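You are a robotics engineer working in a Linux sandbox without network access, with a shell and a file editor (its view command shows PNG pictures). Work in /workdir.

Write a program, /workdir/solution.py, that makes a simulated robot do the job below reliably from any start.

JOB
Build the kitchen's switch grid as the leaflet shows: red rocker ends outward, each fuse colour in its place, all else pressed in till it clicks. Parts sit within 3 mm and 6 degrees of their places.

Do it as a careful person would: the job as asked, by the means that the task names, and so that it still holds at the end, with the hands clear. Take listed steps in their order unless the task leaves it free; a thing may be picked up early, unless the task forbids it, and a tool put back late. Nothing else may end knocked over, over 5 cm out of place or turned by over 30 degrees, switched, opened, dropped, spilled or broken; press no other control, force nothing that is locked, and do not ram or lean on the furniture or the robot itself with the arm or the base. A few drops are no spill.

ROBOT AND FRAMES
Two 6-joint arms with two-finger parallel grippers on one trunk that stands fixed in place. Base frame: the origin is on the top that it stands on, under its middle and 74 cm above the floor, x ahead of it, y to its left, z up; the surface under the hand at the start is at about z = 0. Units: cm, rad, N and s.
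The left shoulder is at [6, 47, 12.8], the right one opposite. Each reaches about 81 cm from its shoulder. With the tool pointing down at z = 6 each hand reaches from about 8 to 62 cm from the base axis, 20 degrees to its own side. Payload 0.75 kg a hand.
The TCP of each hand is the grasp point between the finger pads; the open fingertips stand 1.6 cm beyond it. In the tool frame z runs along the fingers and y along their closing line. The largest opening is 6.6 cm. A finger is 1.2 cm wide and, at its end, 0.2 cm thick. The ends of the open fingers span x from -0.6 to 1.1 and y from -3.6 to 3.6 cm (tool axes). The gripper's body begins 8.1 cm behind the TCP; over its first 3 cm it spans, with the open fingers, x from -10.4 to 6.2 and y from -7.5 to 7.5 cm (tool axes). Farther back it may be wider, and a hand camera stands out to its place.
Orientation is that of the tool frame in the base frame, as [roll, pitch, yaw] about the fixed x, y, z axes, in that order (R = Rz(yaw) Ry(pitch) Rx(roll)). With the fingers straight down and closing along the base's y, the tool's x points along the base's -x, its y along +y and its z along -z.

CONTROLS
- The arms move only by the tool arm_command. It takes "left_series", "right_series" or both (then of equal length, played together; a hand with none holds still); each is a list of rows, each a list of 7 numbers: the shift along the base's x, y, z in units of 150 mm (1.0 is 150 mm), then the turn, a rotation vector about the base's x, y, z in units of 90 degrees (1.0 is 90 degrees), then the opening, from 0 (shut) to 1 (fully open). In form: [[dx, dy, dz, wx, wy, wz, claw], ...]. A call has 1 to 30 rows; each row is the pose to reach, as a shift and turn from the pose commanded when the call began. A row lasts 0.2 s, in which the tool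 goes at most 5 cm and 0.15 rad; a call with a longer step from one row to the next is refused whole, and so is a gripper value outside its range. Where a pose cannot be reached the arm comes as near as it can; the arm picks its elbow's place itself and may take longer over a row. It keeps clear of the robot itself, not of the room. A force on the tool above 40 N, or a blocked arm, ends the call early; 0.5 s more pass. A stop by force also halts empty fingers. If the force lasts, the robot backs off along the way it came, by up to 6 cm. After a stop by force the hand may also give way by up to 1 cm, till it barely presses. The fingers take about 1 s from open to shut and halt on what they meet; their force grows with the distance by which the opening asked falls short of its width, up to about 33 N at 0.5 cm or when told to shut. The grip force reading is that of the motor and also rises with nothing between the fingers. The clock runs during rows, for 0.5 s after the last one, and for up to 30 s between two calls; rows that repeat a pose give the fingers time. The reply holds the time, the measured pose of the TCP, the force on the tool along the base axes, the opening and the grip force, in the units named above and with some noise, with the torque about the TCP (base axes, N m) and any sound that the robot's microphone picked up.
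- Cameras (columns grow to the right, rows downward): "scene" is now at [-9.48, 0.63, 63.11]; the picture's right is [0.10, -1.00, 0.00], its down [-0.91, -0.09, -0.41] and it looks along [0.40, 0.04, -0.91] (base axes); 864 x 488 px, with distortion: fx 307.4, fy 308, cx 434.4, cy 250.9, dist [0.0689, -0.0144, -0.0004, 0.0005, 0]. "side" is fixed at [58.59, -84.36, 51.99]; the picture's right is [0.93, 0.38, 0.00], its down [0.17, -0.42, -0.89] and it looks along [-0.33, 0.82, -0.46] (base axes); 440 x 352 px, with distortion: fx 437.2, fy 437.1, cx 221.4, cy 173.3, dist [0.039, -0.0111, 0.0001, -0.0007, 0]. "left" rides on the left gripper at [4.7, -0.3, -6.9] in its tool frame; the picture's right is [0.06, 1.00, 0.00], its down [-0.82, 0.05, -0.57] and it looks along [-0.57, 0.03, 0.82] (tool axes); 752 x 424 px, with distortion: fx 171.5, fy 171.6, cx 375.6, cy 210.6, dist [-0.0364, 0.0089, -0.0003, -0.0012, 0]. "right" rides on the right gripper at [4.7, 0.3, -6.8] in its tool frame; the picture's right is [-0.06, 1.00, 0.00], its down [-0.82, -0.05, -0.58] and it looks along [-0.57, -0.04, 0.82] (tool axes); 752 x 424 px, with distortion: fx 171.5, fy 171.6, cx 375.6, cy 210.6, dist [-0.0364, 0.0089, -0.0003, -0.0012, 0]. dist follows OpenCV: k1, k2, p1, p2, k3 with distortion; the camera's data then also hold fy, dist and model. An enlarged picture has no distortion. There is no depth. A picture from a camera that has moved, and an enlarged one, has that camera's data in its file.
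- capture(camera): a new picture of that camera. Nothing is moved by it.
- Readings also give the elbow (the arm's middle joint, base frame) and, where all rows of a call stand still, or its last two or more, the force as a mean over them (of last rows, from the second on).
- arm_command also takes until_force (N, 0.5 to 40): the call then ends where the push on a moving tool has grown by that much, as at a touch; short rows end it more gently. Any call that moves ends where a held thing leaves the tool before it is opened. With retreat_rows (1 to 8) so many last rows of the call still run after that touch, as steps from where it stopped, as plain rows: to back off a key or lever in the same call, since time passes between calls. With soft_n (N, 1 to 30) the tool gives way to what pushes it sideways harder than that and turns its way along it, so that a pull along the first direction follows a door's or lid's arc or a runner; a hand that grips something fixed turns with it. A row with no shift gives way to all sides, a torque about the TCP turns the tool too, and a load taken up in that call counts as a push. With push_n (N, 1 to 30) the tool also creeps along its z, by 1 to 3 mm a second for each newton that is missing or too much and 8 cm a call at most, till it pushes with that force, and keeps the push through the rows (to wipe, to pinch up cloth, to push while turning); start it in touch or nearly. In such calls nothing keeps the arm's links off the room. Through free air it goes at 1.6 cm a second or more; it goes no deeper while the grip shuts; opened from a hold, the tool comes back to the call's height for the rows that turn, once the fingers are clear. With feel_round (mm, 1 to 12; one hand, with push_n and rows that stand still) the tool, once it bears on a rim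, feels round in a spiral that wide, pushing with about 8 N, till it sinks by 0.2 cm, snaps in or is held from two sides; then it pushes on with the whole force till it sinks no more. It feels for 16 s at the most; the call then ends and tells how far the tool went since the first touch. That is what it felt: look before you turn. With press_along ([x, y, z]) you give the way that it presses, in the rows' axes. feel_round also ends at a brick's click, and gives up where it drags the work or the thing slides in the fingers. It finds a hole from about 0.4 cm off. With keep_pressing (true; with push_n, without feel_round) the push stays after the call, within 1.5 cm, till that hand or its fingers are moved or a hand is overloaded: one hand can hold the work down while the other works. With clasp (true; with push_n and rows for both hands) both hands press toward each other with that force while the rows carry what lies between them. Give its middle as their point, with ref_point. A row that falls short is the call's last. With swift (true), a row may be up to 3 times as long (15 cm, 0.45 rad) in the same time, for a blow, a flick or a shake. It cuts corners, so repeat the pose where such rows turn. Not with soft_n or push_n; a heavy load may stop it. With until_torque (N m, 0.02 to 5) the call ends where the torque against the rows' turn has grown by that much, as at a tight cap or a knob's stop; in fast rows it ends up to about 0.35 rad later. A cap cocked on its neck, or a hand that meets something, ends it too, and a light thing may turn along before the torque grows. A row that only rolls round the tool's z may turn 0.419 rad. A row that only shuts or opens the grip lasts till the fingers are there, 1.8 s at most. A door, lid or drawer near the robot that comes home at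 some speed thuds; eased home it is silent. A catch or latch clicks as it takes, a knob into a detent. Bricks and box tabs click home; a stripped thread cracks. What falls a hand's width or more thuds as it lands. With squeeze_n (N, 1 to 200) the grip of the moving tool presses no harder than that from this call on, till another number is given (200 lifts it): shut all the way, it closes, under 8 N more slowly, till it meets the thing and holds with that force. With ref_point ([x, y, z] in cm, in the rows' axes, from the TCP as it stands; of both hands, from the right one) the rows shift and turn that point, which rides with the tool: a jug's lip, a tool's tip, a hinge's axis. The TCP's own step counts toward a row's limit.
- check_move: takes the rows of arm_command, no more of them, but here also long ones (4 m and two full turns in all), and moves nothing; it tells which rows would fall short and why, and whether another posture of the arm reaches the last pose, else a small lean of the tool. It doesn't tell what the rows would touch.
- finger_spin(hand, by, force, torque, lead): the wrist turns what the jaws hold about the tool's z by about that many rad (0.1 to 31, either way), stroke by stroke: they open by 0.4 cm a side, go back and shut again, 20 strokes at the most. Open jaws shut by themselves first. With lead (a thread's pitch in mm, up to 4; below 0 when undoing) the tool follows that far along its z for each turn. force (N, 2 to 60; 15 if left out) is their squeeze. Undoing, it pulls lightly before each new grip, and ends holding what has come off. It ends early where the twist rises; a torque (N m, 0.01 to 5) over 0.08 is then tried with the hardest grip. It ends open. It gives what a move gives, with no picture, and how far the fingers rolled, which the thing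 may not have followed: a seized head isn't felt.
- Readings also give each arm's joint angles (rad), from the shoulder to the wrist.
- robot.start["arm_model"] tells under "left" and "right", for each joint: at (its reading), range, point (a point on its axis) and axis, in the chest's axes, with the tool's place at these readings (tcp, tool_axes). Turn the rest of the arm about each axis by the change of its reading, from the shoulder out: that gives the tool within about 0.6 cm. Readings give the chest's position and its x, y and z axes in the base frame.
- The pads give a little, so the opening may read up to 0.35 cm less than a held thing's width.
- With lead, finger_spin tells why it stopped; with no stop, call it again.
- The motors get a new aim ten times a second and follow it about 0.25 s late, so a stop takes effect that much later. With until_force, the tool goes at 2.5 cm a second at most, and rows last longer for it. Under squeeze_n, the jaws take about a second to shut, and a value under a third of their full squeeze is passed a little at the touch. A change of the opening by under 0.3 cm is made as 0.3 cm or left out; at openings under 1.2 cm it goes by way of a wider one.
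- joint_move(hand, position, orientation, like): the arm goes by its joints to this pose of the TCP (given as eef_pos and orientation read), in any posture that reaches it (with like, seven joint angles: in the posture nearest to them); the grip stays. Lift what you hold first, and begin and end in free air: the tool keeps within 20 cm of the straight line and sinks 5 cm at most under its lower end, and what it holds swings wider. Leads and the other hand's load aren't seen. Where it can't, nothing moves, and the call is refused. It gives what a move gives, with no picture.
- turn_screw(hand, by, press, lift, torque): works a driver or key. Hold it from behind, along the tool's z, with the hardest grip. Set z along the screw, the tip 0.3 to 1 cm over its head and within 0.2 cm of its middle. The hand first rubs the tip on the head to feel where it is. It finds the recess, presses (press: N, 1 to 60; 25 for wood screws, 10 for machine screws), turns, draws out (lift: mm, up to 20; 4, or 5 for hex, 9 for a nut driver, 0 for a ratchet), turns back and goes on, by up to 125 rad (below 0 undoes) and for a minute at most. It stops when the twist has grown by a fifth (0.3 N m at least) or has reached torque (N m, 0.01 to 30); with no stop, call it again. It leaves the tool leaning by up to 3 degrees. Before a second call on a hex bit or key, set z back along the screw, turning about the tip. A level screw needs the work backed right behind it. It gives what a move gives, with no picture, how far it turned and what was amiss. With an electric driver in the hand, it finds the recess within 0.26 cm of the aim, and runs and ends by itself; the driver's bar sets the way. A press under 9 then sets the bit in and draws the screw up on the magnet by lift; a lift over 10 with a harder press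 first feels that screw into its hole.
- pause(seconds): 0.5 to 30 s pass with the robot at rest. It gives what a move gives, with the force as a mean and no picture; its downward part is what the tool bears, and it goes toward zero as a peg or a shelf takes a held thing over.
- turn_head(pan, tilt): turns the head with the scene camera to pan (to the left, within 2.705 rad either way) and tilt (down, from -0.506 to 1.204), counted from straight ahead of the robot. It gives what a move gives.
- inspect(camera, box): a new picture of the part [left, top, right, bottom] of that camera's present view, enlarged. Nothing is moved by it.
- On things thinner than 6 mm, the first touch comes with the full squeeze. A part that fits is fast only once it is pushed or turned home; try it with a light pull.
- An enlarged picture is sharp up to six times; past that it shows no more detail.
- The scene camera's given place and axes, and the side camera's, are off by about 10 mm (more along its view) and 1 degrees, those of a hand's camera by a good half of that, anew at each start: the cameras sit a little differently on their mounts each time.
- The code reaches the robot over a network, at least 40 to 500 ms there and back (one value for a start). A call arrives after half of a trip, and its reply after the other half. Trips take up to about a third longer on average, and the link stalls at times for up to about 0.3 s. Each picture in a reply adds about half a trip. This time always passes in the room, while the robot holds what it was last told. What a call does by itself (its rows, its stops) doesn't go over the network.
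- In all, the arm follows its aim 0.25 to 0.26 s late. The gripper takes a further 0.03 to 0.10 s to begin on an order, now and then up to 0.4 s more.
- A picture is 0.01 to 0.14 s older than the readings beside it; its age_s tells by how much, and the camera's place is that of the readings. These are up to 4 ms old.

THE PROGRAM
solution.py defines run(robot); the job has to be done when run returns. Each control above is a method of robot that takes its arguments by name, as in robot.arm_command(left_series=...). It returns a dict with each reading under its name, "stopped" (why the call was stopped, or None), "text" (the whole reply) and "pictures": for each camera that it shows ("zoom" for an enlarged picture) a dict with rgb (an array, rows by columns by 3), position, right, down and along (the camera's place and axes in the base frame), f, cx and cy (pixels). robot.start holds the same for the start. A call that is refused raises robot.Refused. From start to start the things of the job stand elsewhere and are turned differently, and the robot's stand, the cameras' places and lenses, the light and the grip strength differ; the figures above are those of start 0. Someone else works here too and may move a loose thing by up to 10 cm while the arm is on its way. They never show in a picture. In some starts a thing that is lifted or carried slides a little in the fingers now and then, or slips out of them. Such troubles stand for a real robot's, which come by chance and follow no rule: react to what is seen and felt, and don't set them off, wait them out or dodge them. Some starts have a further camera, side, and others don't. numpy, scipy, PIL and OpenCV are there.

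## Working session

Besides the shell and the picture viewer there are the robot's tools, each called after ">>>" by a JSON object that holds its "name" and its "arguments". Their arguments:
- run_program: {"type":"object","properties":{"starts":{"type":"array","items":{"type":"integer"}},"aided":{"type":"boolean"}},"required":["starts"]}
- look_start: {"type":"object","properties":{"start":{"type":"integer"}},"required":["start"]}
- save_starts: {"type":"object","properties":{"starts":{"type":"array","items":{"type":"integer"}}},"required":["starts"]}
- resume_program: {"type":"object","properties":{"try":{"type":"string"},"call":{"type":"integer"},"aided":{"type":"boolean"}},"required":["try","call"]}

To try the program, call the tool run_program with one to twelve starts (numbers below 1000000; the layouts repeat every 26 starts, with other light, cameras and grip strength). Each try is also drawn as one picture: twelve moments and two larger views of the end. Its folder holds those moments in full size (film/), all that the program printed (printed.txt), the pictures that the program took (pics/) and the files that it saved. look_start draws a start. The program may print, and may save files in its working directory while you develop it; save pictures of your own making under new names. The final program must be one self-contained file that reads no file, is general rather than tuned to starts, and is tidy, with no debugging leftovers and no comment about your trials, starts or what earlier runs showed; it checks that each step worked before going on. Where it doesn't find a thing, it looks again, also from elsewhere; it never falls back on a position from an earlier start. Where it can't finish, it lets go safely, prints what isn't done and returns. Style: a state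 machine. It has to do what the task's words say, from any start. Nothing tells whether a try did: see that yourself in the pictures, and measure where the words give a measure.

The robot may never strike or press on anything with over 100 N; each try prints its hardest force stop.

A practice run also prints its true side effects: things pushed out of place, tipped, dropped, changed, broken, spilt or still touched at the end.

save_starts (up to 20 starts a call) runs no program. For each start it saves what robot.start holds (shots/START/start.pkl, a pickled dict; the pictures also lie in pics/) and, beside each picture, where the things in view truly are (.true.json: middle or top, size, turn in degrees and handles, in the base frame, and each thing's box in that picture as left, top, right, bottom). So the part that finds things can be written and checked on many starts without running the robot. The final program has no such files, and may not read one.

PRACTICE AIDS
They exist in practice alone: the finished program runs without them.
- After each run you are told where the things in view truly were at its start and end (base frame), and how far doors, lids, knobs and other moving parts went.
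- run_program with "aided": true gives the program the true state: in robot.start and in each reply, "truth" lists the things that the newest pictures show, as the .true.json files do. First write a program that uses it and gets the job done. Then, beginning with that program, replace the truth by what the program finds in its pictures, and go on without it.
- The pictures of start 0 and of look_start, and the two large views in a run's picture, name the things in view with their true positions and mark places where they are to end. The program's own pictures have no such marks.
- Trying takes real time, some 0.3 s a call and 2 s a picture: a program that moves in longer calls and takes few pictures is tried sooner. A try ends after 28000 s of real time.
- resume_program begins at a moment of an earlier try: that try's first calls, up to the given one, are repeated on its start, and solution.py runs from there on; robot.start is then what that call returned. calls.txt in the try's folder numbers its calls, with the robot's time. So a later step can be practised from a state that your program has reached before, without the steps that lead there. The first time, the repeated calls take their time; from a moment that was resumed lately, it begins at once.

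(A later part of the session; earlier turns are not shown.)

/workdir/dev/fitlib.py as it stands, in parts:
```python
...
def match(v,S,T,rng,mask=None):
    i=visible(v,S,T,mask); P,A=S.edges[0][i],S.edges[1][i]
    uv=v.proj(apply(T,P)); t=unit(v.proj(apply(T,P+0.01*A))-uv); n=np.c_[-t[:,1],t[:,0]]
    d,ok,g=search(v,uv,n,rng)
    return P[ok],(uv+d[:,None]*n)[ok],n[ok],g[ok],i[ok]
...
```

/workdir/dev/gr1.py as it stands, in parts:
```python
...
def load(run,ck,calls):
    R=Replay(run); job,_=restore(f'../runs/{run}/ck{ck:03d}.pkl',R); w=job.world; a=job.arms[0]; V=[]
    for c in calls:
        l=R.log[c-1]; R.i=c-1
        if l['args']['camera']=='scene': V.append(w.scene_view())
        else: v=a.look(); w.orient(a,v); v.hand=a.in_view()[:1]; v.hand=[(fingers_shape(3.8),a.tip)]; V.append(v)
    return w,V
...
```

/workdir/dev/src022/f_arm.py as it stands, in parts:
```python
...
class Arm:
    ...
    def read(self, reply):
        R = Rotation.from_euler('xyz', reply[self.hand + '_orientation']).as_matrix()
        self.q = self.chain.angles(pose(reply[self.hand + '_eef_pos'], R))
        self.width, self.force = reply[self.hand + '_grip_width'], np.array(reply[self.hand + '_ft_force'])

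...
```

```bash
cd /workdir && python dev/tr.py 022_start109 402 413 | cut -c1-260; python dev/tr.py 022_start116 388 394 | cut -c1-260; echo; python dev/tr.py 022_start107 0 1 >/dev/null; for r in runs/022_*; do grep -A6 "] lay_plate" $r/printed.txt | grep -E "peck|felt" | wc -l; done | tr '\n' ' '
```

```text
402  r n1 [30.95, 2.79, 9.59] slant 5 F[2, 3, -2] w3.28 g33  
403  inspect
404 lay_plate r n2 [30.99, 2.9, 9.56] slant 5 F[-2, -4, 5] w3.28 g32  
405  r n1 [31.09, 3.02, 9.79] slant 4 F[-4, -10, -2] w3.28 g32  
406  r n1 [31.14, 3.12, 9.62] slant 5 F[5, 8, 8] w3.28 g33  
407  r n1 [31.01, 2.97, 10.35] slant 5 F[-3, -7, -4] w3.28 g33  
408  r n2 [31.03, 3.05, 9.57] slant 5 F[4, 6, 8] w3.28 g33  
409  r n1 [30.92, 2.99, 10.11] slant 5 F[-2, -5, -3] w3.28 g33  
410  r n3 [30.93, 3.07, 9.54] slant 5 F[3, 4, 11] w3.28 g34  
411  r n6 [30.8, 2.78, 11.55] slant 4 F[-6, -11, -11] w3.97 g0    | housing [29.4, 3.8, 4.8] y-92 t10  | carrier [25.7, 2.6, 7.7] y-92 t10  | carrier [25.8, 5.4, 7.6] y88 t10  | carrier [25.9, 8.2, 7.6] y89 t10  | carrier [25.6, -0.2, 7.7] y-92 t10  | grommet 
412 check_seat inspect  | housing [29.7, 3.2, 3.4] y-95 t0  | carrier [26.5, 2.0, 6.8] y-95 t0  | carrier [26.7, 4.8, 6.8] y85 t0  | carrier [27.0, 7.6, 6.8] y86 t0  | carrier [26.3, -0.8, 6.8] y-96 t0  | grommet [30.0, 6.5, 2.2] y41 t0  | grommet [29.4, -0.2,
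413 recover r n2 [30.81, 2.92, 15.62] slant 5 F[-5, -8, -3] w4.70 g0  
388  r n1 [26.69, -3.4, 9.69] slant 1 F[1, 1, 0] w3.29 g33  
389  inspect
390 lay_plate r n2 [26.7, -3.44, 9.29] slant 2 F[0, -1, 10] w3.29 g33    | carrier [21.7, 1.9, 6.8] y175 t0
391  r n6 [26.18, -3.39, 12.16] slant 2 F[-1, -1, -2] w5.59 g0    | housing [25.8, -2.1, 3.4] y176 t0  | carrier [24.6, 1.1, 6.8] y176 t0  | carrier [27.4, 0.9, 6.8] y-2 t0  | carrier [30.2, 0.7, 6.8] y-4 t0  | carrier [21.8, 1.2, 6.8] y176 t0  | grommet [22.4
392 check_seat inspect
393 recover r n2 [26.22, -3.53, 15.24] slant 1 F[-1, -1, -3] w6.29 g0  
394  r n8 [25.49, -45.5, 25.48] slant 1 F[3, 0, 2] w6.29 g0  

4 5 1 4 4 1 5 1 5 1 1 1 
```

```bash
cd /workdir && cat src/b_things.py
```

```text
# ---------------------------------------------------------------- the things of the job (cm)

MAT, WOOD, WHITE, GREY, SILVER, SLATE, BLACK, RED, BROWN, GOLD, HOLE, METAL, FINGER, SHADED, UNKNOWN = range(15)

COLUMNS = (-4.2, -1.4, 1.4, 4.2)     # x of the four ways in the housing's frame; the key corner is at +x, +y
ROW = 3.1                            # y of the switch row; the fuse row lies opposite
HOLES = (-3.4, 3.4)
FLOOR, POST_TOP, FRAME_TOP, RIM = 2.0, 5.6, 6.4, 6.7
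BEZEL_TOP = 1.17                     # over the underside of a module's flange
BOARD_TOP = 1.2


def housing_shape():
    inside = 14.1
    solids = [prism(centred(18, 18), 0, 1.6, WOOD), prism(centred(inside, inside), 1.6, FLOOR, WHITE)]
    solids += pierced(14.6, -7.3, 7.3, [([0], 0, inside, inside)], 1.6, RIM, WHITE)
    solids += [prism(centred(1.4, 1.4, x, y), FLOOR, POST_TOP, WHITE) for x in (-6.35, 6.35) for y in (-6.35, 6.35)]
    solids += [prism(circle(1.96, x), FLOOR - 0.01, FLOOR + 0.005, HOLE) for x in HOLES]
    solids.append(prism([(7.05, 5.95), (7.05, 7.05), (5.95, 7.05)], POST_TOP, FRAME_TOP, GOLD))
    return Shape(solids, 0.4)


def frame_shape():
    solids = pierced(13.9, -6.95, 6.95, [(COLUMNS, y, 2.3, 4.1) for y in (-ROW, ROW)], -0.8, 0, SLATE)
    solids[-1] = prism([(-6.95, 5.15), (6.95, 5.15), (6.95, 5.9), (5.9, 6.95), (-6.95, 6.95)], -0.8, 0, SLATE)
    stripe = prism([(6.6, 5.5), (6.75, 5.7), (5.7, 6.75), (5.5, 6.6)], 0, 0.01, GOLD)
    return Shape(solids + [stripe], 0.4)


def plate_shape():
    windows = [(COLUMNS, -ROW, 2.24, 2.7), (COLUMNS, ROW, 2.24, 3.52)]
    return Shape(pierced(14.8, -7.4, 7.4, windows, -0.55, 0, SILVER), 0.4)


def module_solids():
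    solids = [prism(centred(1.9, 3.7), -2.4, -2.17, GREY, centred(2.2, 4.0)), prism(centred(2.2, 4.0), -2.17, 0, GREY),
              prism(centred(2.5, 4.6), 0, 0.25, WHITE)]
    for side, y in itertools.product((-1, 1), (-1.01, 1.01)):
        place = pose((1.1 * side, y, -1.725), rot(EY * side * np.pi / 2))
        solids.append(prism(circle(0.52, n=8), 0, 0.01, GOLD).moved(place))
    return solids


def switch_shape():
    rocker = pose((0, 0, 1.407), rot(EX * 0.126))
    ends = [prism(rectangle(-0.75, 0.75, a, b), -0.4, 0, colour).moved(rocker)
            for a, b, colour in ((-1.135, 0.416, WHITE), (0.416, 1.135, RED))]
    return Shape(module_solids() + [prism(centred(2.1, 3.4), 0.25, BEZEL_TOP, WHITE)] + ends, 0.2)


def holder_shape():
    bezel = pierced(2.1, -1.275, 1.275, [([0], 0, 1.15, 1.7)], 0.25, BEZEL_TOP, WHITE)
    return Shape(module_solids() + bezel + [prism(centred(1.15, 1.7), 0.25, 0.5, HOLE)], 0.2)


def carrier_shape(colour):
    sideways = pose(R=np.array([EY, EZ, EX]).T)
    stem = [bar.moved(sideways) for bar in pierced(1.62, -2.35, 0, [([0], -1.1, 0.8, 2.15)], -0.51, 0.51, colour)]
    return Shape(stem + [prism(centred(0.65, 1.2), -2.6, -2.35, colour, centred(1.02, 1.62)),
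                         prism(centred(1.35, 1.94), 0, 0.95, colour), prism(circle(0.5, n=6), -2.1, -0.1, METAL)], 0.15)


def grommet_shape():
    return Shape([prism(circle(1.5), -0.6, -0.35, BLACK, circle(1.9)), prism(circle(1.9), -0.35, 0, BLACK),
                  prism(circle(2.6), 0, 0.8, BLACK), prism(circle(2.6), 0.8, 0.9, BLACK, circle(2.4))], 0.3)


def switch_board_shape():
    return Shape([prism(centred(23, 28), 0, BOARD_TOP, WOOD)], 0.5)


def fuse_board_shape():
    rack = pierced(20, -12.6, -9.8, [((-8.1, -2.7, 2.7, 8.1), -11.2, 1.16, 1.75)], BOARD_TOP, 2.4, WOOD)
    return Shape([prism(centred(23, 28), 0, BOARD_TOP, WOOD)] + rack, 0.5)


@functools.lru_cache(maxsize=64)
def fingers_shape(opening):
    """Two wedges in the tip frame: the tool's frame, moved to the middle between the finger ends."""
    solids = []
    for side in (-1, 1):
        root, tip = (rectangle(x0, x1, *sorted(side * (opening / 2 + y) for y in ys))
                     for x0, x1, *ys in ((-2.58, 1.57, 0.6, 2.81), (-0.5, 0.5, -0.01, 0.16)))
        solids.append(prism(root, -5.6, 0, FINGER, tip))
    return Shape(solids, 0.1)


FUSES = {'red fuse': RED, 'brown fuse': BROWN, 'black fuse': BLACK}
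SHAPES = {'housing': housing_shape(), 'frame': frame_shape(), 'plate': plate_shape(), 'grommet': grommet_shape(),
          'switch board': switch_board_shape(), 'fuse board': fuse_board_shape(), 'switch': switch_shape(),
          'holder': holder_shape(), **{kind: carrier_shape(colour) for kind, colour in FUSES.items()}}
ARM_BASE = Shape([prism(circle(21.5), 0, 6, FINGER), prism(circle(19.5), 6, 18, FINGER)])
MAST = Shape([prism(circle(9, 3), 0, 9, FINGER), prism(circle(7, 1), 9, 40, FINGER)])
STAND = Shape([prism(centred(12.5, 12.5), 0, 2.1, WOOD)])    # the rails under the frame and the plate
GLOOM = Shape([prism(centred(14, 14), 5.3, 5.4, SLATE)])     # the dark that shows through the seated frame's windows
HALF_TURN = turn(EZ, np.pi)


class Thing:
    """Something on the table: its kind and its pose.

    sure tells whether a close look has shown the kind, and looks from how many close views the pose comes.
    After failures to see or to grip it, it is not taken before two views agree on it."""

    def __init__(self, kind, T, sure=False):
        self.kind, self.T, self.sure = kind, T, sure
        self.looks = self.failures = 0

    @property
    def shape(self):
        return SHAPES[self.kind]

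    @property
    def middle(self):
        return apply(self.T, self.shape.middle)

    def __iter__(self):
        return iter((self.shape, self.T))


class Seat:
    """Where a part belongs in the housing's frame.

    depth is how far the part travels once it has entered, play how high it may stand before it is pressed home,
    and stages are the heights at which it is lined up on its way down."""

    def __init__(self, kind, position, depth, play, stages, ways=1):
        self.kind, self.depth, self.play, self.stages = kind, depth, play, (*stages, depth + 0.35)
        self.poses = np.array([level(*position, 2 * np.pi * k / ways) for k in range(ways)])
        self.filled = False

    def nearest(self, housing, T):
        """Of the poses that the part may have in this seat, the one that is turned most like T."""
        candidates = housing @ self.poses
        return candidates[(candidates[:, :3, :3] * T[:3, :3]).sum((1, 2)).argmax()]

    def takes(self, housing, T):
        """Tells whether a part at this pose has entered the seat."""
        step = offset(T, self.nearest(housing, T))
        return np.hypot(*step[:2]) < 0.4 and -0.6 < step[2] < self.play + 0.15 and lean(T) < 0.12 and abs(step[5]) < 0.2


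def leaflet():
    """The steps of the job, each a list of seats."""
    fuses = ('brown fuse', 'red fuse', 'brown fuse', 'black fuse')
    return [[Seat('grommet', (x, 0, FLOOR), 0.6, 0.35, (6.2,), 24) for x in HOLES],
            [Seat('frame', (0, 0, FRAME_TOP), 1.1, 0.2, (3.4,))],
            [Seat('switch', (x, ROW, FRAME_TOP), 2.4, 0.9, (4.4,)) for x in COLUMNS],
            [Seat('holder', (x, -ROW, FRAME_TOP), 2.4, 0.9, (4.4,), 2) for x in COLUMNS],
            [Seat(kind, (x, -ROW, FRAME_TOP + BEZEL_TOP), 2.6, 0.45, (4.4,), 2) for kind, x in zip(fuses, COLUMNS)],
            [Seat('plate', (0, 0, RIM + 0.55), 0.87, 0.5, (3.9, 2.3))]]
```

```bash
cd /workdir && cat src/h_plan.py
```

```text
# ---------------------------------------------------------------- planning

DOWN = np.diag([-1.0, 1.0, -1.0])
HOVER = 2.8     # how far behind a grip the hand stops to look
OVERSHOOT = 0.12    # how much deeper than they are aimed the fingers tend to land
EASY = 3.0      # for a plan that costs less, no better one is sought


def pointing_down(x, y, z, yaw=0.0, slant=0.0):
    return pose((x, y, z), rot(EZ * yaw) @ rot(EY * slant) @ DOWN)


class Grip:
    """The pose of the finger tips in a part's frame; seats tells whether the part can be put in like this."""

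    def __init__(self, T, width, room, cost, seats, rough=False):
        self.T, self.width, self.opening = T, width, round(min(width + room, 6.6), 2)
        self.cost, self.seats, self.rough = cost, seats, rough

    def changed(self, T, seats):
        return Grip(T, self.width, self.opening - self.width, 0, self.seats and seats)


def fan(middle, line, width, room, widest, cost=0.0, depths=()):
    """Grips about one closing line, given as a rotation vector that turns the y axis into it.

    Without depths the tips stay over the middle, and the grips can seat the part."""
    grips = []
    for slant, flip in itertools.product(np.radians(np.arange(-widest, widest + 1, 7)), (0, np.pi)):
        R = rot(line) @ rot(EY * slant) @ DOWN @ rot(EZ * flip)
        if not depths:
            grips.append(Grip(pose(middle + R[:, 2] * (0.3, 0.3, 0) + EZ * 0.5 * abs(np.sin(slant)), R),
                              width, room, cost + 5 * slant ** 2 + 1.2 * abs(slant), True))
        grips += [Grip(pose(middle + depth * R[:, 2], R), width, room, cost + 2 * (depths[0] - depth), False) for depth in depths]
    return grips


@functools.lru_cache(maxsize=None)
def grips_for(kind):
    along, across, upright = 0 * EZ, EZ * np.pi / 2, EX * np.pi / 2
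    if kind in ('switch', 'holder'):
        bezel, height = (3.4, 3.8) if kind == 'switch' else (2.55, 3.58)
        return [*fan((0, 0, 0.56), along, bezel, min(1.3, 4.4 - bezel), 35),
                *fan((0, 0, 0.12), along, 4.6, 1.3, 140, 0, (0.75, 0.4)),
                *fan((0, 0, 1.0), along, bezel, 1.2, 63, 0.6, (0.25,)),
                *fan((0, 0, 0.12), across, 2.5, 1.3, 140, 0.5, (0.75,)),
                *fan((0, 0, height / 2 - 2.4), upright, height, 1.3, 182, 0.5, (0.6, 0.2))]
    if kind in FUSES:
        return [*fan((0, 0, 0.25), along, 2.0, 1.2, 35),
                *fan((0, 0, 0.25), across, 1.4, 1.1, 21, 0.4),
                *fan((0, 0, 0.5), along, 2.0, 1.2, 140, 0, (0.45, 0.3, 0.15)),
                *fan((0, 0, 0.5), across, 1.4, 1.2, 140, 0.3, (0.55, 0.3)),
                *fan((0, 0, -0.8), upright, 3.6, 1.2, 182, 0.8, (0.35,))]
    if kind == 'grommet':
        grips = []
        for line in np.outer(np.arange(8) * np.pi / 8, EZ):
            grips += fan((0, 0, 0.3), line, 2.6, 1.2, 14) + fan((0, 0, 0.45), line, 2.6, 1.2, 182, 0, (0.5, 0.25, 0.05))
        return grips + fan((0, 0, 0.15), upright, 1.5, 1.3, 182, 0.5, (0.5,))
    if kind == 'frame':
        places = [((x, 0), along, 2.1) for x in COLUMNS]
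        places += [((x, y), across, 3.3) for x in COLUMNS[1:3] for y in (-4.0, -2.2, 2.2, 4.0)]
        return [grip for at, line, width in places for grip in fan((*at, -0.72), line, width, 1.3, 28, 0.15 * np.hypot(*at))]
    places = [((x, 2.3), across, 3.36) for x in COLUMNS[1:3]] + [((x, 2.3), across, 2.08) for x in (-6.36, 6.36)]
    places += [((x, 6.13), along, 2.54) for x in COLUMNS]
    return [grip for at, line, width in places for grip in fan((*at, -0.4), line, width, 1.2, 28, 0.15 * np.hypot(*at))]


def pinches(part):
    """Rough grips from about above, good only for taking a part out of a tight place."""
    corners, grips = apply(part.T, part.shape.corners), []
    lines = [np.arctan2(axis[1], axis[0]) for axis in part.T[:3, :3].T if abs(axis[2]) < 0.6]
    for line, askew, slant, roll, flip, depth in itertools.product(
            lines, (-0.25, 0, 0.25), (-0.6, -0.3, 0, 0.3, 0.6), (-0.25, 0, 0.25), (0, np.pi), (0.45, 0.1, -0.25)):
        R = rot(EZ * (line + askew - np.pi / 2)) @ rot(EY * slant) @ rot(EX * roll) @ DOWN @ rot(EZ * flip)
        span = (corners - part.middle) @ R[:, 1]
        T = pose(part.middle + R @ (0, (span.max() + span.min()) / 2, depth), R)
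        cost = 3 * (abs(askew) + abs(roll) + 0.45 - depth) + abs(slant)
        grips.append(Grip(inv(part.T) @ T, round(np.ptp(span), 1), 0.8, cost, False, rough=True))
    return grips


@functools.lru_cache(maxsize=None)
def finger_points(opening):
    points = []
    for side, back in itertools.product((-1, 1), (0, 0.35, 0.7, 1.2, 1.8, 2.6, 3.8, 5.2, 6.6)):
        xs = np.linspace(-0.5 - 0.372 * back, 0.5 + 0.19 * back + 0.5 * (back > 6), 3)
        points += [(x, side * (opening / 2 + y), -back) for x in xs for y in (0.107 * back, min(0.17 + 0.473 * back, 2.9))]
    return np.array(points)


# Points on the gripper's rail, its two cameras and the wrist, in the tip frame.
BODY = np.array([(x, y, -back) for x, backs, width in (
    (2.5, (9.2, 12.5), 7.7), (-2.5, (9.2, 12.5), 7.7), (4.9, (8.5,), 1), (6.0, (9.8,), 1), (-4.2, (9.8,), 2.4),
    (-7.3, (11.5,), 2.4), (-10.7, (10.6,), 2.4), (-11.6, (14.5,), 2.4), (4, (15, 18, 22), 3.5), (-4, (18, 22), 3.5))
    for back in backs for y in np.linspace(-width, width, 2 + int(width / 1.6))])
BARE = Relief([])


def headroom(relief, tips, points, margin):
    """For each tip pose: the least height of some points of the hand over what lies within a margin of them."""
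    placed = points @ np.swapaxes(tips[..., :3, :3], -1, -2) + tips[..., None, :3, 3]
    return (placed[..., 2] - relief.at(placed, margin)).min(-1)


def sights(tips, distance):
    """The direction to the hand's camera from a point that lies this far ahead of the tips."""
    return tips[..., :3, :3] @ unit(np.array([4.35, 0, -8.5 - distance]))


def awkwardness(arm, relief, tips, opening, lift, daring=0.0):
    """A cost for each tip pose: infinite where the hand cannot be there or that much higher."""
    cost = np.full(len(tips), np.inf)
    k = np.flatnonzero(arm.can_reach(tips) & arm.can_reach(raised(tips, lift)) & (tips[:, 2, 2] < -0.42))
    k = k[headroom(relief, tips[k], BODY, 1.5 - daring) > 0.9 - daring]
    k = k[headroom(relief, tips[k], finger_points(opening), 0.125 - daring / 4) > 0.02 - daring / 4]
    good = tips[k]
    cost[k] = (0.8 * (headroom(relief, good, finger_points(opening), 0.5) < 0)
               + 0.6 * np.clip(2.5 - headroom(relief, good, BODY, 2.0), 0, 2)
               + 0.4 * ~arm.can_reach(raised(good, lift), 0.08) + 0.3 * ~arm.can_reach(raised(good, lift), 0.2)
               + 0.03 * arm.calibration.rough_angles(good)[:, 5] ** 2 + 0.5 * (1 + good[:, 2, 2]) + np.abs(good[:, 2, 1]))
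    return cost


class Plan:
    """An arm takes a part with a grip, and brings it to a seat or else sets it down; goal is the part's pose there."""

    def __init__(self, cost, arm, part, grip, goal, seat=None):
        self.cost, self.arm, self.part, self.grip, self.goal, self.seat = cost, arm, part, grip, goal, seat


def cheapest(plans):
    return min(filter(None, plans), key=lambda plan: plan.cost, default=None)


class Planner:
    """Finds the easiest way to get a part into a seat, or nearer to that; daring narrows the margins."""

    def __init__(self, world, arms, part, daring=0.0):
        self.world, self.arms, self.part, self.daring = world, arms, part, daring
        self.relief = world.relief(part)
        self.seatings = [way for arm in arms for way in self.ways_in(arm, grips_for(part.kind))]
        self.seatings.sort(key=lambda plan: plan.cost)

    def burden(self, arm, tips, opening, lift):
        return awkwardness(arm, self.relief, tips, opening, lift, self.daring) + self.world.shunned(tips)

    def costs(self, arm, grips, T, picking):
        """The cost of each grip on the part at this pose, as it is taken there or let go."""
        cost = np.zeros(len(grips))
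        for opening in {grip.opening for grip in grips}:
            k = [k for k, grip in enumerate(grips) if grip.opening == opening]
            tips = T @ np.array([grips[j].T for j in k])
            cost[k] = self.burden(arm, tips, opening if picking else grips[k[0]].width + 0.5, 4.0)
            if picking:
                hovers = backed(tips, HOVER)
                clear = (arm.can_reach(hovers, -0.03) & (headroom(self.relief, hovers, BODY, 1.0) > 0.5)
                         & (headroom(self.relief, hovers, finger_points(opening), 0.5 - self.daring / 2) > 0.3)
                         & (headroom(self.relief, backed(tips, HOVER / 2), finger_points(opening), 0) > 0))
                cost[k] += np.where(clear, 2.5 * np.maximum(STEEP + 0.1 - sights(tips, HOVER)[:, 2], 0), np.inf)
        return cost

    def pickings(self, grips, hovering):
        """The cost of each pair of arm and grip that can take the part where it is."""
        costs = {(arm, grip): cost for arm in self.arms
                 for grip, cost in zip(grips, self.costs(arm, grips, self.part.T, True)) if cost < np.inf}
        for arm, grip in costs if hovering else ():
            costs[arm, grip] += 0 if arm is hovering and hovers_at(arm, self.part.T @ grip.T) else 1
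        return costs

    def ways_in(self, arm, grips):
        grips, ways = [grip for grip in grips if grip.seats], []
        for seat in self.world.seats(False):
            short = seat.depth + 0.3 if seat.kind == 'plate' else 0.05
            for T in self.world.housing.T @ seat.poses if seat.kind == self.part.kind else ():
                costs = zip(grips, self.costs(arm, grips, raised(T, short), False))
                ways += [Plan(cost + grip.cost, arm, self.part, grip, T, seat) for grip, cost in costs if cost < np.inf]
        return ways

    def direct(self, pickings, seatings):
        due = self.world.open_seats()
        return cheapest(Plan(way.cost + pickings[way.arm, way.grip], way.arm, self.part, way.grip, way.goal, way.seat)
                        for way in seatings if (way.arm, way.grip) in pickings and way.seat in due)

    def spots(self):
        """Level, roomy places on the table, with a cost for each."""
        points = np.array(list(itertools.product(np.arange(11, 46, 2.0), np.arange(-42, 43, 2.0), [0.0])))
        points[:, 2] = self.relief.at(points)
        room = 2.8 if family_of(self.part.kind) == 'module' else 2.0
        flat = (self.relief.at(points, room) - self.relief.at(points, -room) < 0.05) & (points[:, 2] < BOARD_TOP + 0.05)
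        flat &= (self.relief.at(points, room + 1.0) < points[:, 2] + 1.3) & (Relief([], self.world.barred).at(points, 4) == 0)
        points = points[flat]
        crowded = sum(self.relief.at(points, room + more) > points[:, 2] + 1.3 for more in (3, 6))
        return points, 0.4 * crowded + 0.01 * np.linalg.norm(points - self.part.middle, axis=1)

    def stance(self, R):
        """The part's pose on a level top at the origin."""
        return pose((0, 0, -(self.part.shape.corners @ R[2]).min()), R)

    def strain(self, R, grips):
        """A cost for each grip on the part in a stance: infinite where the hand would meet the table."""
        tips = self.stance(R) @ np.array([grip.T for grip in grips]).reshape(-1, 4, 4)
        fingers = [headroom(BARE, tip, finger_points(grip.opening), 0) for tip, grip in zip(tips, grips)]
        clear = (np.abs(tips[:, 2, 1]) < 0.4) & (headroom(BARE, tips, BODY, 0) > 0.95 - self.daring) & (np.array(fingers) > 0.05)
        return np.where(clear, 0.5 * (1 + tips[:, 2, 2]) + 2 * np.abs(tips[:, 2, 1]), np.inf)

    def setting_down(self, pickings, turns, penalty):
        """The easiest way to put the part elsewhere in one of some stances, such that the work can go on from there."""
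        options = sorted(((grip.cost + grip.seats + cost + strain, k, arm, grip) for k, R in enumerate(turns)
                          for ((arm, grip), cost), strain in zip(pickings.items(), self.strain(R, [grip for _, grip in pickings]))
                          if strain < np.inf), key=lambda option: option[0])
        places, best = functools.lru_cache(lambda k: self.places(turns[k])), None
        for cost, k, arm, grip in options[:24]:
            if best is None or penalty + cost + places(k)[1].min(initial=np.inf) < best.cost:
                goals, later = places(k)
                total = penalty + cost + later + self.burden(arm, goals @ grip.T, grip.opening, 5.0)
                if total.min(initial=np.inf) < (np.inf if best is None else best.cost):
                    best = Plan(total.min(), arm, self.part, grip, goals[total.argmin()])
        return best

    def places(self, R):
        """Poses of the part in a stance on the table, and the cost of going on from each."""
        points, spot_cost = self.spots()
        goals = poses(points[:, None], spin(2, np.arange(18) * np.pi / 9)).reshape(-1, 4, 4) @ self.stance(R)
        later = [cost + self.burden(arm, goals @ grip.T, grip.opening, 5.0) for cost, arm, grip in self.sequels(R)]
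        cost = np.repeat(spot_cost, 18) + np.min(later, 0, initial=np.inf)
        return goals[cost < np.inf], cost[cost < np.inf]

    def sequels(self, R):
        """A few ways to take the part from a stance and seat it or turn it further up, as (cost, arm, grip)."""
        if R[2, 2] > 0.99:
            costs = {(way.arm, way.grip): way.cost for way in self.seatings[::-1]}
            return sorted(((cost, *pair) for pair, cost in costs.items()), key=lambda way: way[0])[:6]
        grips = grips_for(self.part.kind)
        costs = self.strain(R, grips) + np.min([self.strain(S, grips) for S in self.righted(R)[:2]], 0)
        costs += [grip.cost for grip in grips]
        return [(costs[k] + way.cost, arm, grips[k])
                for way in self.seatings[:1] for k in np.argsort(costs)[:2] for arm in self.arms]

    def righted(self, R):
        """The stances that come next on the way to standing upright."""
        spins = (0, 8, *range(1, 8), *range(9, 16)) if self.part.kind == 'grommet' else (0, 8)
        return [np.eye(3)] if R[2, 2] > -0.15 else [rot(EY * np.pi / 2) @ rot(EZ * k * np.pi / 8) for k in spins]

    def detour(self, pickings, plan):
        """Where that is easier than the plan, stands the part up, lays it on its side or only takes it out into the open."""
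        T = self.part.T
        for turns, penalty in (([np.eye(3)], 2), (self.righted(T), 6), ([toppled(self.part.kind, T)], 9)):
            if not plan or plan.cost > penalty + 1:
                plan = cheapest([plan, self.setting_down(pickings, turns, penalty)])
        return plan

    def best(self, hovering=None):
        """hovering is the arm that is over the part already, if one is."""
        pickings = self.pickings(grips_for(self.part.kind), hovering)
        plan = self.direct(pickings, self.seatings)
        if self.part.kind in World.LARGE:
            return plan
        plan = self.detour(pickings, plan)
        if not plan or plan.cost > 13:
            pinchings = self.pickings(pinches(self.part), hovering)
            plan = cheapest([plan, self.setting_down(pinchings, [toppled(self.part.kind, self.part.T)], 11)])
        return plan

    def onward(self, arm, grip):
        """The way on for the part, which the arm holds like this."""
        pickings = {(arm, grip): 0.0}
        plan = self.direct(pickings, self.ways_in(arm, [grip]))
        return plan if plan or self.part.kind in World.LARGE else self.detour(pickings, None)


def hovers_at(arm, goal):
    distance, angle = gap(arm.tip, backed(goal, HOVER))
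    return distance < 1.6 and angle < 0.3


def easiest(arms, relief, point, distances, yaws, opening, views=()):
    """An arm and a pose of its tips that points at a point from about above, from the first distance that leaves room.

    The first yaws are liked best, and so are lines of sight that are free and unlike those of some views."""
    turns = np.array([rot(EZ * yaw) @ rot(EY * slant) @ DOWN for yaw in yaws for slant in (0, -0.2, 0.2, -0.4, 0.4, -0.6, 0.6)])
    for distance in distances:
        tips = backed(poses(point, turns), distance)
        lines = sights(tips, distance)
        along = point + lines[:, None] * np.arange(3.5, 10, 0.25)[:, None]
        liking = 2 * np.abs(tips[:, 2, 0]) + 8 * np.maximum(STEEP + 0.15 - lines[:, 2], 0) + 0.02 * np.arange(len(tips))
        liking += 3 * (along[..., 2] < relief.at(along, 0.5)).any(1)
        liking += sum(15 * np.maximum(lines @ unit(view.T[:3, 3] - point) - 0.8, 0) for view in views)
        liking[headroom(relief, tips, finger_points(opening), 1.0) < 1.2] = np.inf
        costs = np.array([awkwardness(arm, relief, tips, opening, 2.0, 0.5) + liking for arm in arms])
        if costs.min() < np.inf:
            row, column = np.unravel_index(costs.argmin(), costs.shape)
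            return arms[row], tips[column]
    return None, None


def hand_points(arm):
    """Points on the hand and on what it holds."""
    held = [] if arm.held is None else [apply(arm.held.T, arm.held.shape.edges[0][::5])]
    return np.vstack([finger_points(round(arm.width, 1))[::2], BODY, *held])


def beside(arm, relief, T):
    """A pose of the tips to one side of this one, from which the camera sees past a large thing in the hand."""
    shifts = [(*(T[:2, :2] @ rot(EZ * angle)[:2, 1] * 11), 0.6) for angle in (0, np.pi, 0.6, -0.6, np.pi + 0.6, np.pi - 0.6)]
    tips = poses(T[:3, 3] + shifts, T[:3, :3])
    free = 3 * (headroom(relief, tips, hand_points(arm), 2.5) > 1) + 3 * arm.can_reach(tips) + 0.5 * arm.can_reach(tips, 0.1)
    return tips[np.argmax(free - 0.1 * np.linalg.norm(tips[:, :2, 3] - (T @ arm.held.T)[:2, 3], axis=1))]


def climb(arm, T, height):
    """Tip poses that lead up from a pose to a height: straight up, and aside only where the joints demand it."""
    if height < T[2, 3] + 0.3:
        return []
    steps = np.array([raised(T, rise) for rise in np.linspace(0.3, height - T[2, 3], 30)])
    straight = list(steps[np.logical_and.accumulate(arm.can_reach(steps, -0.04))][-1:])
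    if straight and straight[0][2, 3] > height - 0.01:
        return straight
    outward = unit((T[:3, 3] - arm.chain.shoulder) * (1, 1, 0))
    options = poses(steps[-1, :3, 3] + np.outer(sorted(np.arange(-12, 12.1, 0.5), key=abs), outward), T[:3, :3])
    return straight + list(options[arm.can_reach(options, -0.03)][:1])


def way_to(arm, relief, goal):
    """Tip poses that lead from where the arm is to the goal, high enough over everything."""
    start, points = arm.tip, hand_points(arm)
    for margin, detour, height in itertools.product((1.5, 0.5), ([], [pointing_down(27, 22 * arm.side, 22)]), range(4, 23, 2)):
        up, down = [start, *climb(arm, start, height)], [goal, *climb(arm, goal, height)]
        q = arm.calibration.rough_angles(np.array([up[-1], *detour, down[-1]]))
        tips = np.array([arm.calibration.tip(angles) for a, b in zip(q, q[1:]) for angles in np.linspace(a, b, 30)])
        if headroom(relief, tips, points, margin).min() > 1.7:
            return [*up[1:], *detour, *down[::-1]]
    return [*climb(arm, start, 16), *climb(arm, goal, 16)[::-1], goal]
```

```bash
cd /workdir && python - <<'E'
import pickle,re,glob,numpy as np
for run in sorted(glob.glob('runs/019_*')+glob.glob('runs/022_*')):
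    log=pickle.load(open(run+'/log.pkl','rb'))['log']
    P=open(run+'/printed.txt').read().split('\n')
    M=[(int(m[1]),m[3]) for l in P if (m:=re.match(r'\[(\d+) (\d+)s cpu\d+\] (\w+)',l))]
    for (a,s),(b,s2) in zip(M,M[1:]):
        if s=='lay_plate':
            def H(i):
                for k in range(i,-1,-1):
                    for t in log[k]['reply'].get('truth') or []:
                        if t['name'].endswith('housing'): return np.r_[t['centre'],t['yaw'],t['tilt']]
            l=log[b-1]; h='left' if 'left_series' in l['args'] else 'right'; r=l['reply']; r0=log[b-2]['reply']
            rows=np.array(l['args'][h+'_series'])
            print(run[5:],b-a,h[0],'claw',(rows[:,6]*6.68).round(1),'dz',(rows[:,2]*15).round(1),'w',r[h+'_grip_width'],'F0',np.round(r0[h+'_ft_force']),'F',np.round(r[h+'_ft_force']),'dH',(H(b-1)-H(a-1)).round(1),(H(b)-H(a-1)).round(1)[:2], 'dt',round(r['time_s']-r0['time_s'],1))
E
```

```text
019_start72 6 r claw [0. 0. 4. 4.] dz [1.5 1.5 1.5 5.4] w 4.0 F0 [ 1.  1. 12.] F [ 0.  0. -2.] dH [0. 0. 0. 0. 0.] [0. 0.] dt 1.8
019_start73 2 r claw [0. 0. 4. 4.] dz [1.7 1.7 1.7 5.6] w 3.99 F0 [ 1.  2. 11.] F [ 0. -0. -3.] dH [0. 0. 0. 0. 0.] [0. 0.] dt 1.7
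019_start73 3 r claw [0. 0. 4. 4.] dz [1.6 1.6 1.6 5.5] w 3.99 F0 [3. 1. 6.] F [-0. -1. -3.] dH [-0.2 -0.3  0.   0.   0. ] [-0.2 -0.3] dt 1.7
019_start74 2 r claw [0.  0.  2.7 2.7] dz [0.5 0.5 0.5 3.7] w 2.72 F0 [5. 6. 8.] F [ -6. -10.  -2.] dH [0. 0. 0. 0. 0.] [0. 0.] dt 1.6
019_start75 2 r claw [0.  0.  2.7 2.7] dz [0.4 0.4 0.4 3.5] w 2.72 F0 [2. 2. 6.] F [ -4. -10.  -2.] dH [0.1 0.  0.  0.  0. ] [0.1 0. ] dt 1.5
019_start76 6 r claw [0.  0.  2.7 2.7] dz [0.6 0.6 0.6 4.7] w 2.7 F0 [4. 6. 6.] F [ 0.  0. -2.] dH [-0.2 -0.2  0.   0.   0. ] [-0.2 -0.2] dt 1.4
019_start76 3 l claw [0. 0. 4. 4.] dz [2.  2.  2.  5.9] w 4.0 F0 [ 2. -0. 10.] F [ 1. -0. -3.] dH [ 0.  0.  0. -1.  0.] [0. 0.] dt 1.4
019_start77 2 r claw [0. 0. 4. 4.] dz [1.3 1.3 1.3 5.2] w 3.99 F0 [-1.  0.  7.] F [ 1. -0. -3.] dH [0. 0. 0. 0. 0.] [0. 0.] dt 1.8
019_start78 2 r claw [0. 0. 4. 4.] dz [1.4 1.4 1.4 5.3] w 4.0 F0 [ 0.  0. 12.] F [ 0.  0. -2.] dH [0. 0. 0. 0. 0.] [0. 0.] dt 1.7
019_start79 4 r claw [0. 0. 4. 4.] dz [0.8 0.8 0.8 3.7] w 3.98 F0 [4. 7. 7.] F [-2. -4. -3.] dH [0. 0. 0. 0. 0.] [0. 0.] dt 1.9
019_start84 10 r claw [0. 0. 4. 4.] dz [1.3 1.3 1.3 5.2] w 3.99 F0 [ 2.  3. 10.] F [ 1. -0. -3.] dH [ 0.  -0.1  0.   0.   0. ] [ 0.  -0.1] dt 1.7
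019_start85 10 r claw [0. 0. 4. 4.] dz [1.7 1.7 1.7 5.5] w 3.98 F0 [ 1. -0. 12.] F [ 1.  2. -2.] dH [0. 0. 0. 0. 0.] [0. 0.] dt 1.8
019_start88 2 r claw [0. 0. 4. 4.] dz [1.4 1.4 1.4 5.3] w 3.98 F0 [ 1.  5. 11.] F [-0.  0. -2.] dH [0. 0. 0. 0. 0.] [0. 0.] dt 1.6
019_start92 2 r claw [0.  0.  2.7 2.7] dz [0.  0.  0.  4.2] w 2.72 F0 [2. 3. 3.] F [ 0.  1. -3.] dH [0. 0. 0. 0. 0.] [0. 0.] dt 2.0
022_start106 8 r claw [0.  0.  4.  4.  5.7 5.7] dz [1.1 1.1 1.1 2.2 2.2 5. ] w 5.6 F0 [0. 3. 7.] F [-0. -0. -2.] dH [-0.1 -0.3  0.   1.   0. ] [-0.1 -0.3] dt 2.5
022_start107 10 r claw [0.  0.  4.  4.  5.7 5.7] dz [1.6 1.6 1.6 2.7 2.7 5.5] w 5.67 F0 [ 0.  1. 12.] F [ 1.  1. -1.] dH [-0.1 -0.2  0.   0.   0. ] [-0.1 -0.2] dt 7.0
022_start108 2 r claw [0.  0.  4.  4.  5.7 5.7] dz [0.5 0.5 0.5 1.8 1.8 4.5] w 5.62 F0 [-0. -0.  5.] F [-3. -4. -2.] dH [0. 0. 0. 0. 0.] [0. 0.] dt 2.2
022_start109 8 r claw [0.  0.  4.  4.  5.7 5.7] dz [1.3 1.3 1.3 1.9 1.9 4.3] w 3.97 F0 [ 3.  4. 11.] F [ -6. -11. -11.] dH [ 0.7 -0.3  1.4  0.  10. ] [ 1.  -0.9] dt 7.0
022_start112 8 r claw [0.  0.  4.  4.  5.7 5.7] dz [1.8 1.8 1.8 2.5 2.5 5.2] w 5.66 F0 [ 0.  2. 10.] F [-1. -4. -2.] dH [0. 0. 0. 0. 0.] [0. 0.] dt 2.4
022_start113 2 r claw [0.  0.  4.  4.  5.7 5.7] dz [0.  0.  0.  1.5 1.5 4.4] w 5.6 F0 [4. 5. 6.] F [-3. -5. -2.] dH [0. 0. 0. 0. 0.] [0. 0.] dt 2.2
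022_start115 2 r claw [0.  0.  4.  4.  5.7 5.7] dz [1.5 1.5 1.5 2.6 2.6 5.4] w 5.59 F0 [-1. -0. 13.] F [ 1. -1. -2.] dH [0. 0. 0. 0. 0.] [0. 0.] dt 2.4
022_start115 7 r claw [0.  0.  4.  4.  5.7 5.7] dz [1.  1.  1.  2.1 2.1 4.9] w 3.99 F0 [ -4. -10.  10.] F [ -1.   2. -11.] dH [-0.5 -1.   0.9 -2.   7. ] [-0.3 -1.2] dt 6.6
022_start116 2 r claw [0.  0.  4.  4.  5.7 5.7] dz [1.6 1.6 1.6 2.7 2.7 5.4] w 5.59 F0 [-0. -1. 10.] F [-1. -1. -2.] dH [ 0.2 -0.7  0.   0.   0. ] [ 0.2 -0.7] dt 7.0
022_start117 10 r claw [0.  0.  4.  4.  5.7 5.7] dz [1.3 1.3 1.3 2.6 2.6 5.4] w 5.6 F0 [ 3.  1. 11.] F [ 0.  0. -2.] dH [-0.1 -0.4  0.   0.   0. ] [-0.1 -0.4] dt 7.0
022_start119 2 r claw [0.  0.  2.7 2.7 4.4 4.4] dz [0.5 0.5 0.5 1.7 1.7 4.5] w 4.39 F0 [2. 5. 7.] F [-0.  1. -2.] dH [0.1 0.1 0.  1.  0. ] [0.1 0.1] dt 2.2
022_start120 2 r claw [0.  0.  2.7 2.7 4.4 4.4] dz [0.8 0.8 0.8 1.6 1.6 3.6] w 4.3 F0 [4. 7. 4.] F [ -6. -10.  -2.] dH [0. 0. 0. 0. 0.] [0. 0.] dt 2.4
022_start121 2 r claw [0.  0.  4.  4.  5.7 5.7] dz [1.5 1.5 1.5 2.6 2.6 5.4] w 5.58 F0 [ 0.  1. 12.] F [ 1. -0. -3.] dH [0. 0. 0. 0. 0.] [0. 0.] dt 2.4
```

```bash
cd /workdir && grep -n "is not where it was" runs/019_*/printed.txt runs/022_*/printed.txt runs/021_*/printed.txt | cut -c1-150; grep -B24 -A22 "is not where it was" runs/022_start106/printed.txt | cut -c1-170
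```

```text
runs/019_start75/printed.txt:348:look_closer: the holder is not where it was
runs/019_start77/printed.txt:142:line_up: the housing is not where it was
runs/019_start77/printed.txt:380:look_closer: the switch is not where it was
runs/019_start88/printed.txt:42:line_up: the housing is not where it was
runs/019_start92/printed.txt:170:look_closer: the switch is not where it was
runs/022_start106/printed.txt:336:look_closer: the holder is not where it was
runs/022_start115/printed.txt:56:look_closer: the grommet is not where it was
runs/021_start103/printed.txt:1:look_closer: the switch is not where it was
    hold sup 0.51 (0.51) n 242 [-0.1 -0.   0.3 -0.   0.2  0.1]
    over [ 0.2  2.1 -1.6  0.4  0.  -0. ]
[207 298s cpu55] insert
    peck 0.5 [-1.1 -0.1 -8.6] [-0.1 -2.7  1.8]
[208 300s cpu55] push_home
    push 7 [-0.6 -0.5  4.9 -0.1 -0.  -0. ] [-1.8  2.5 21.3] 3.28
   TEXT heard: snap
    push 14 [-0.3 -0.7 -0.9  0.2  0.1 -0. ] [-1.   0.8 20.1] 3.28
[211 304s cpu55] choose
[211 304s cpu55] approach
  PLAN right holder [ 28.9 -24.8   3. ] tilt 0 w2.5 slant 0 -> 0 seat [26.3 -6.2  6.4] cost 0.0
    orient right  blur 8 tries 0 sup 0.49 n 361 [ 0.2 -0.7  0.6  2.  -3.  -1.6]
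    variants [('holder', -15.1)]
    examine 1 holder q-1.06 sup0.01 spill0.01 tilt 0 False rise 0.05 [ 0.5  1.  -0.2  0.6 -0.4 -2.1]
[214 309s cpu56] look_closer
    orient right  blur 4 tries 0 sup 0.51 n 399 [-0.2  0.1 -0.1  0.   0.1  0.5]
    orient right  blur 7 tries 0 sup 0.58 n 346 [-0.3 -0.1  0.4  1.8 -4.5  0.1]
    variants [('holder', -14.3)]
    examine 2 holder q-1.04 sup0.01 spill0.01 tilt 0 False rise 0.12 [ 0.   0.  -1.1  0.3 -0.3  2.4]
    each [(-1.05, 0.01), (-1.04, 0.01)]
    orient right  blur 6 tries 0 sup 0.56 n 398 [ 0.6  0.3 -0.  -1.2  0.6 -3.3]
    variants [('holder', -13.85)]
    examine 3 holder q-1.05 sup0.01 spill0.01 tilt 1 False rise 0.14 [ 1.   0.4 -1.2 -0.7  0.9  2.7]
    each [(-1.06, 0.01), (-1.04, 0.01), (-1.06, 0.01)]
look_closer: the holder is not where it was
TROUBLE Trouble
[221 318s cpu57] recover
  follow housing [-0.06  0.01  0.    0.   -0.   -0.  ] 0.51 294
  follow plate [ 0.12 -0.06 -0.13 -0.    0.   -0.  ] 0.51 554
  holder     [ 34.8 -40.2   2. ] tilt  84 q1.52 sup0.76
  holder     [ 33.8 -16.5   2.5] tilt  80 q1.38 sup0.62
  holder     [ 28.3 -42.    1.8] tilt   0 q1.26 sup0.50
  holder     [ 29.8 -33.9   3. ] tilt   0 q1.14 sup0.44
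  red fuse   [ 15.1 -26.5   0.6] tilt  85 q1.43 sup0.54
  brown fuse [ 22.7 -16.1   3. ] tilt   0 q1.27 sup0.56
  brown fuse [ 20.6 -37.9   3. ] tilt   0 q1.18 sup0.49
  black fuse [ 27.6 -34.6   1.8] tilt  85 q0.81 sup0.21
[231 322s cpu65] choose
[231 322s cpu65] approach
  PLAN right holder [ 29.8 -33.9   3. ] tilt 0 w2.5 slant 0 -> 0 seat [26.3 -6.2  6.4] cost 0.0
    orient right  blur 6 tries 0 sup 0.56 n 229 [-0.2 -0.1  0.1  3.  -1.5 -0.1]
    variants [('holder', 22.25)]
    examine 1 holder q1.45 sup0.57 spill0.02 tilt 0 True rise -0.00 [ 0.   0.   0.1 -0.  -0.1 -0.2]
[233 335s cpu66] grasp
    landed [ 0.1 -0.2 -1.3 -0.1  0.3 -0.2] [-0.1  0.7  1.7]
    width 2.44 of 2.55 [ 0.6 -0.8 -0.2  0.   0.3  0.1]
[236 340s cpu66] line_up
```

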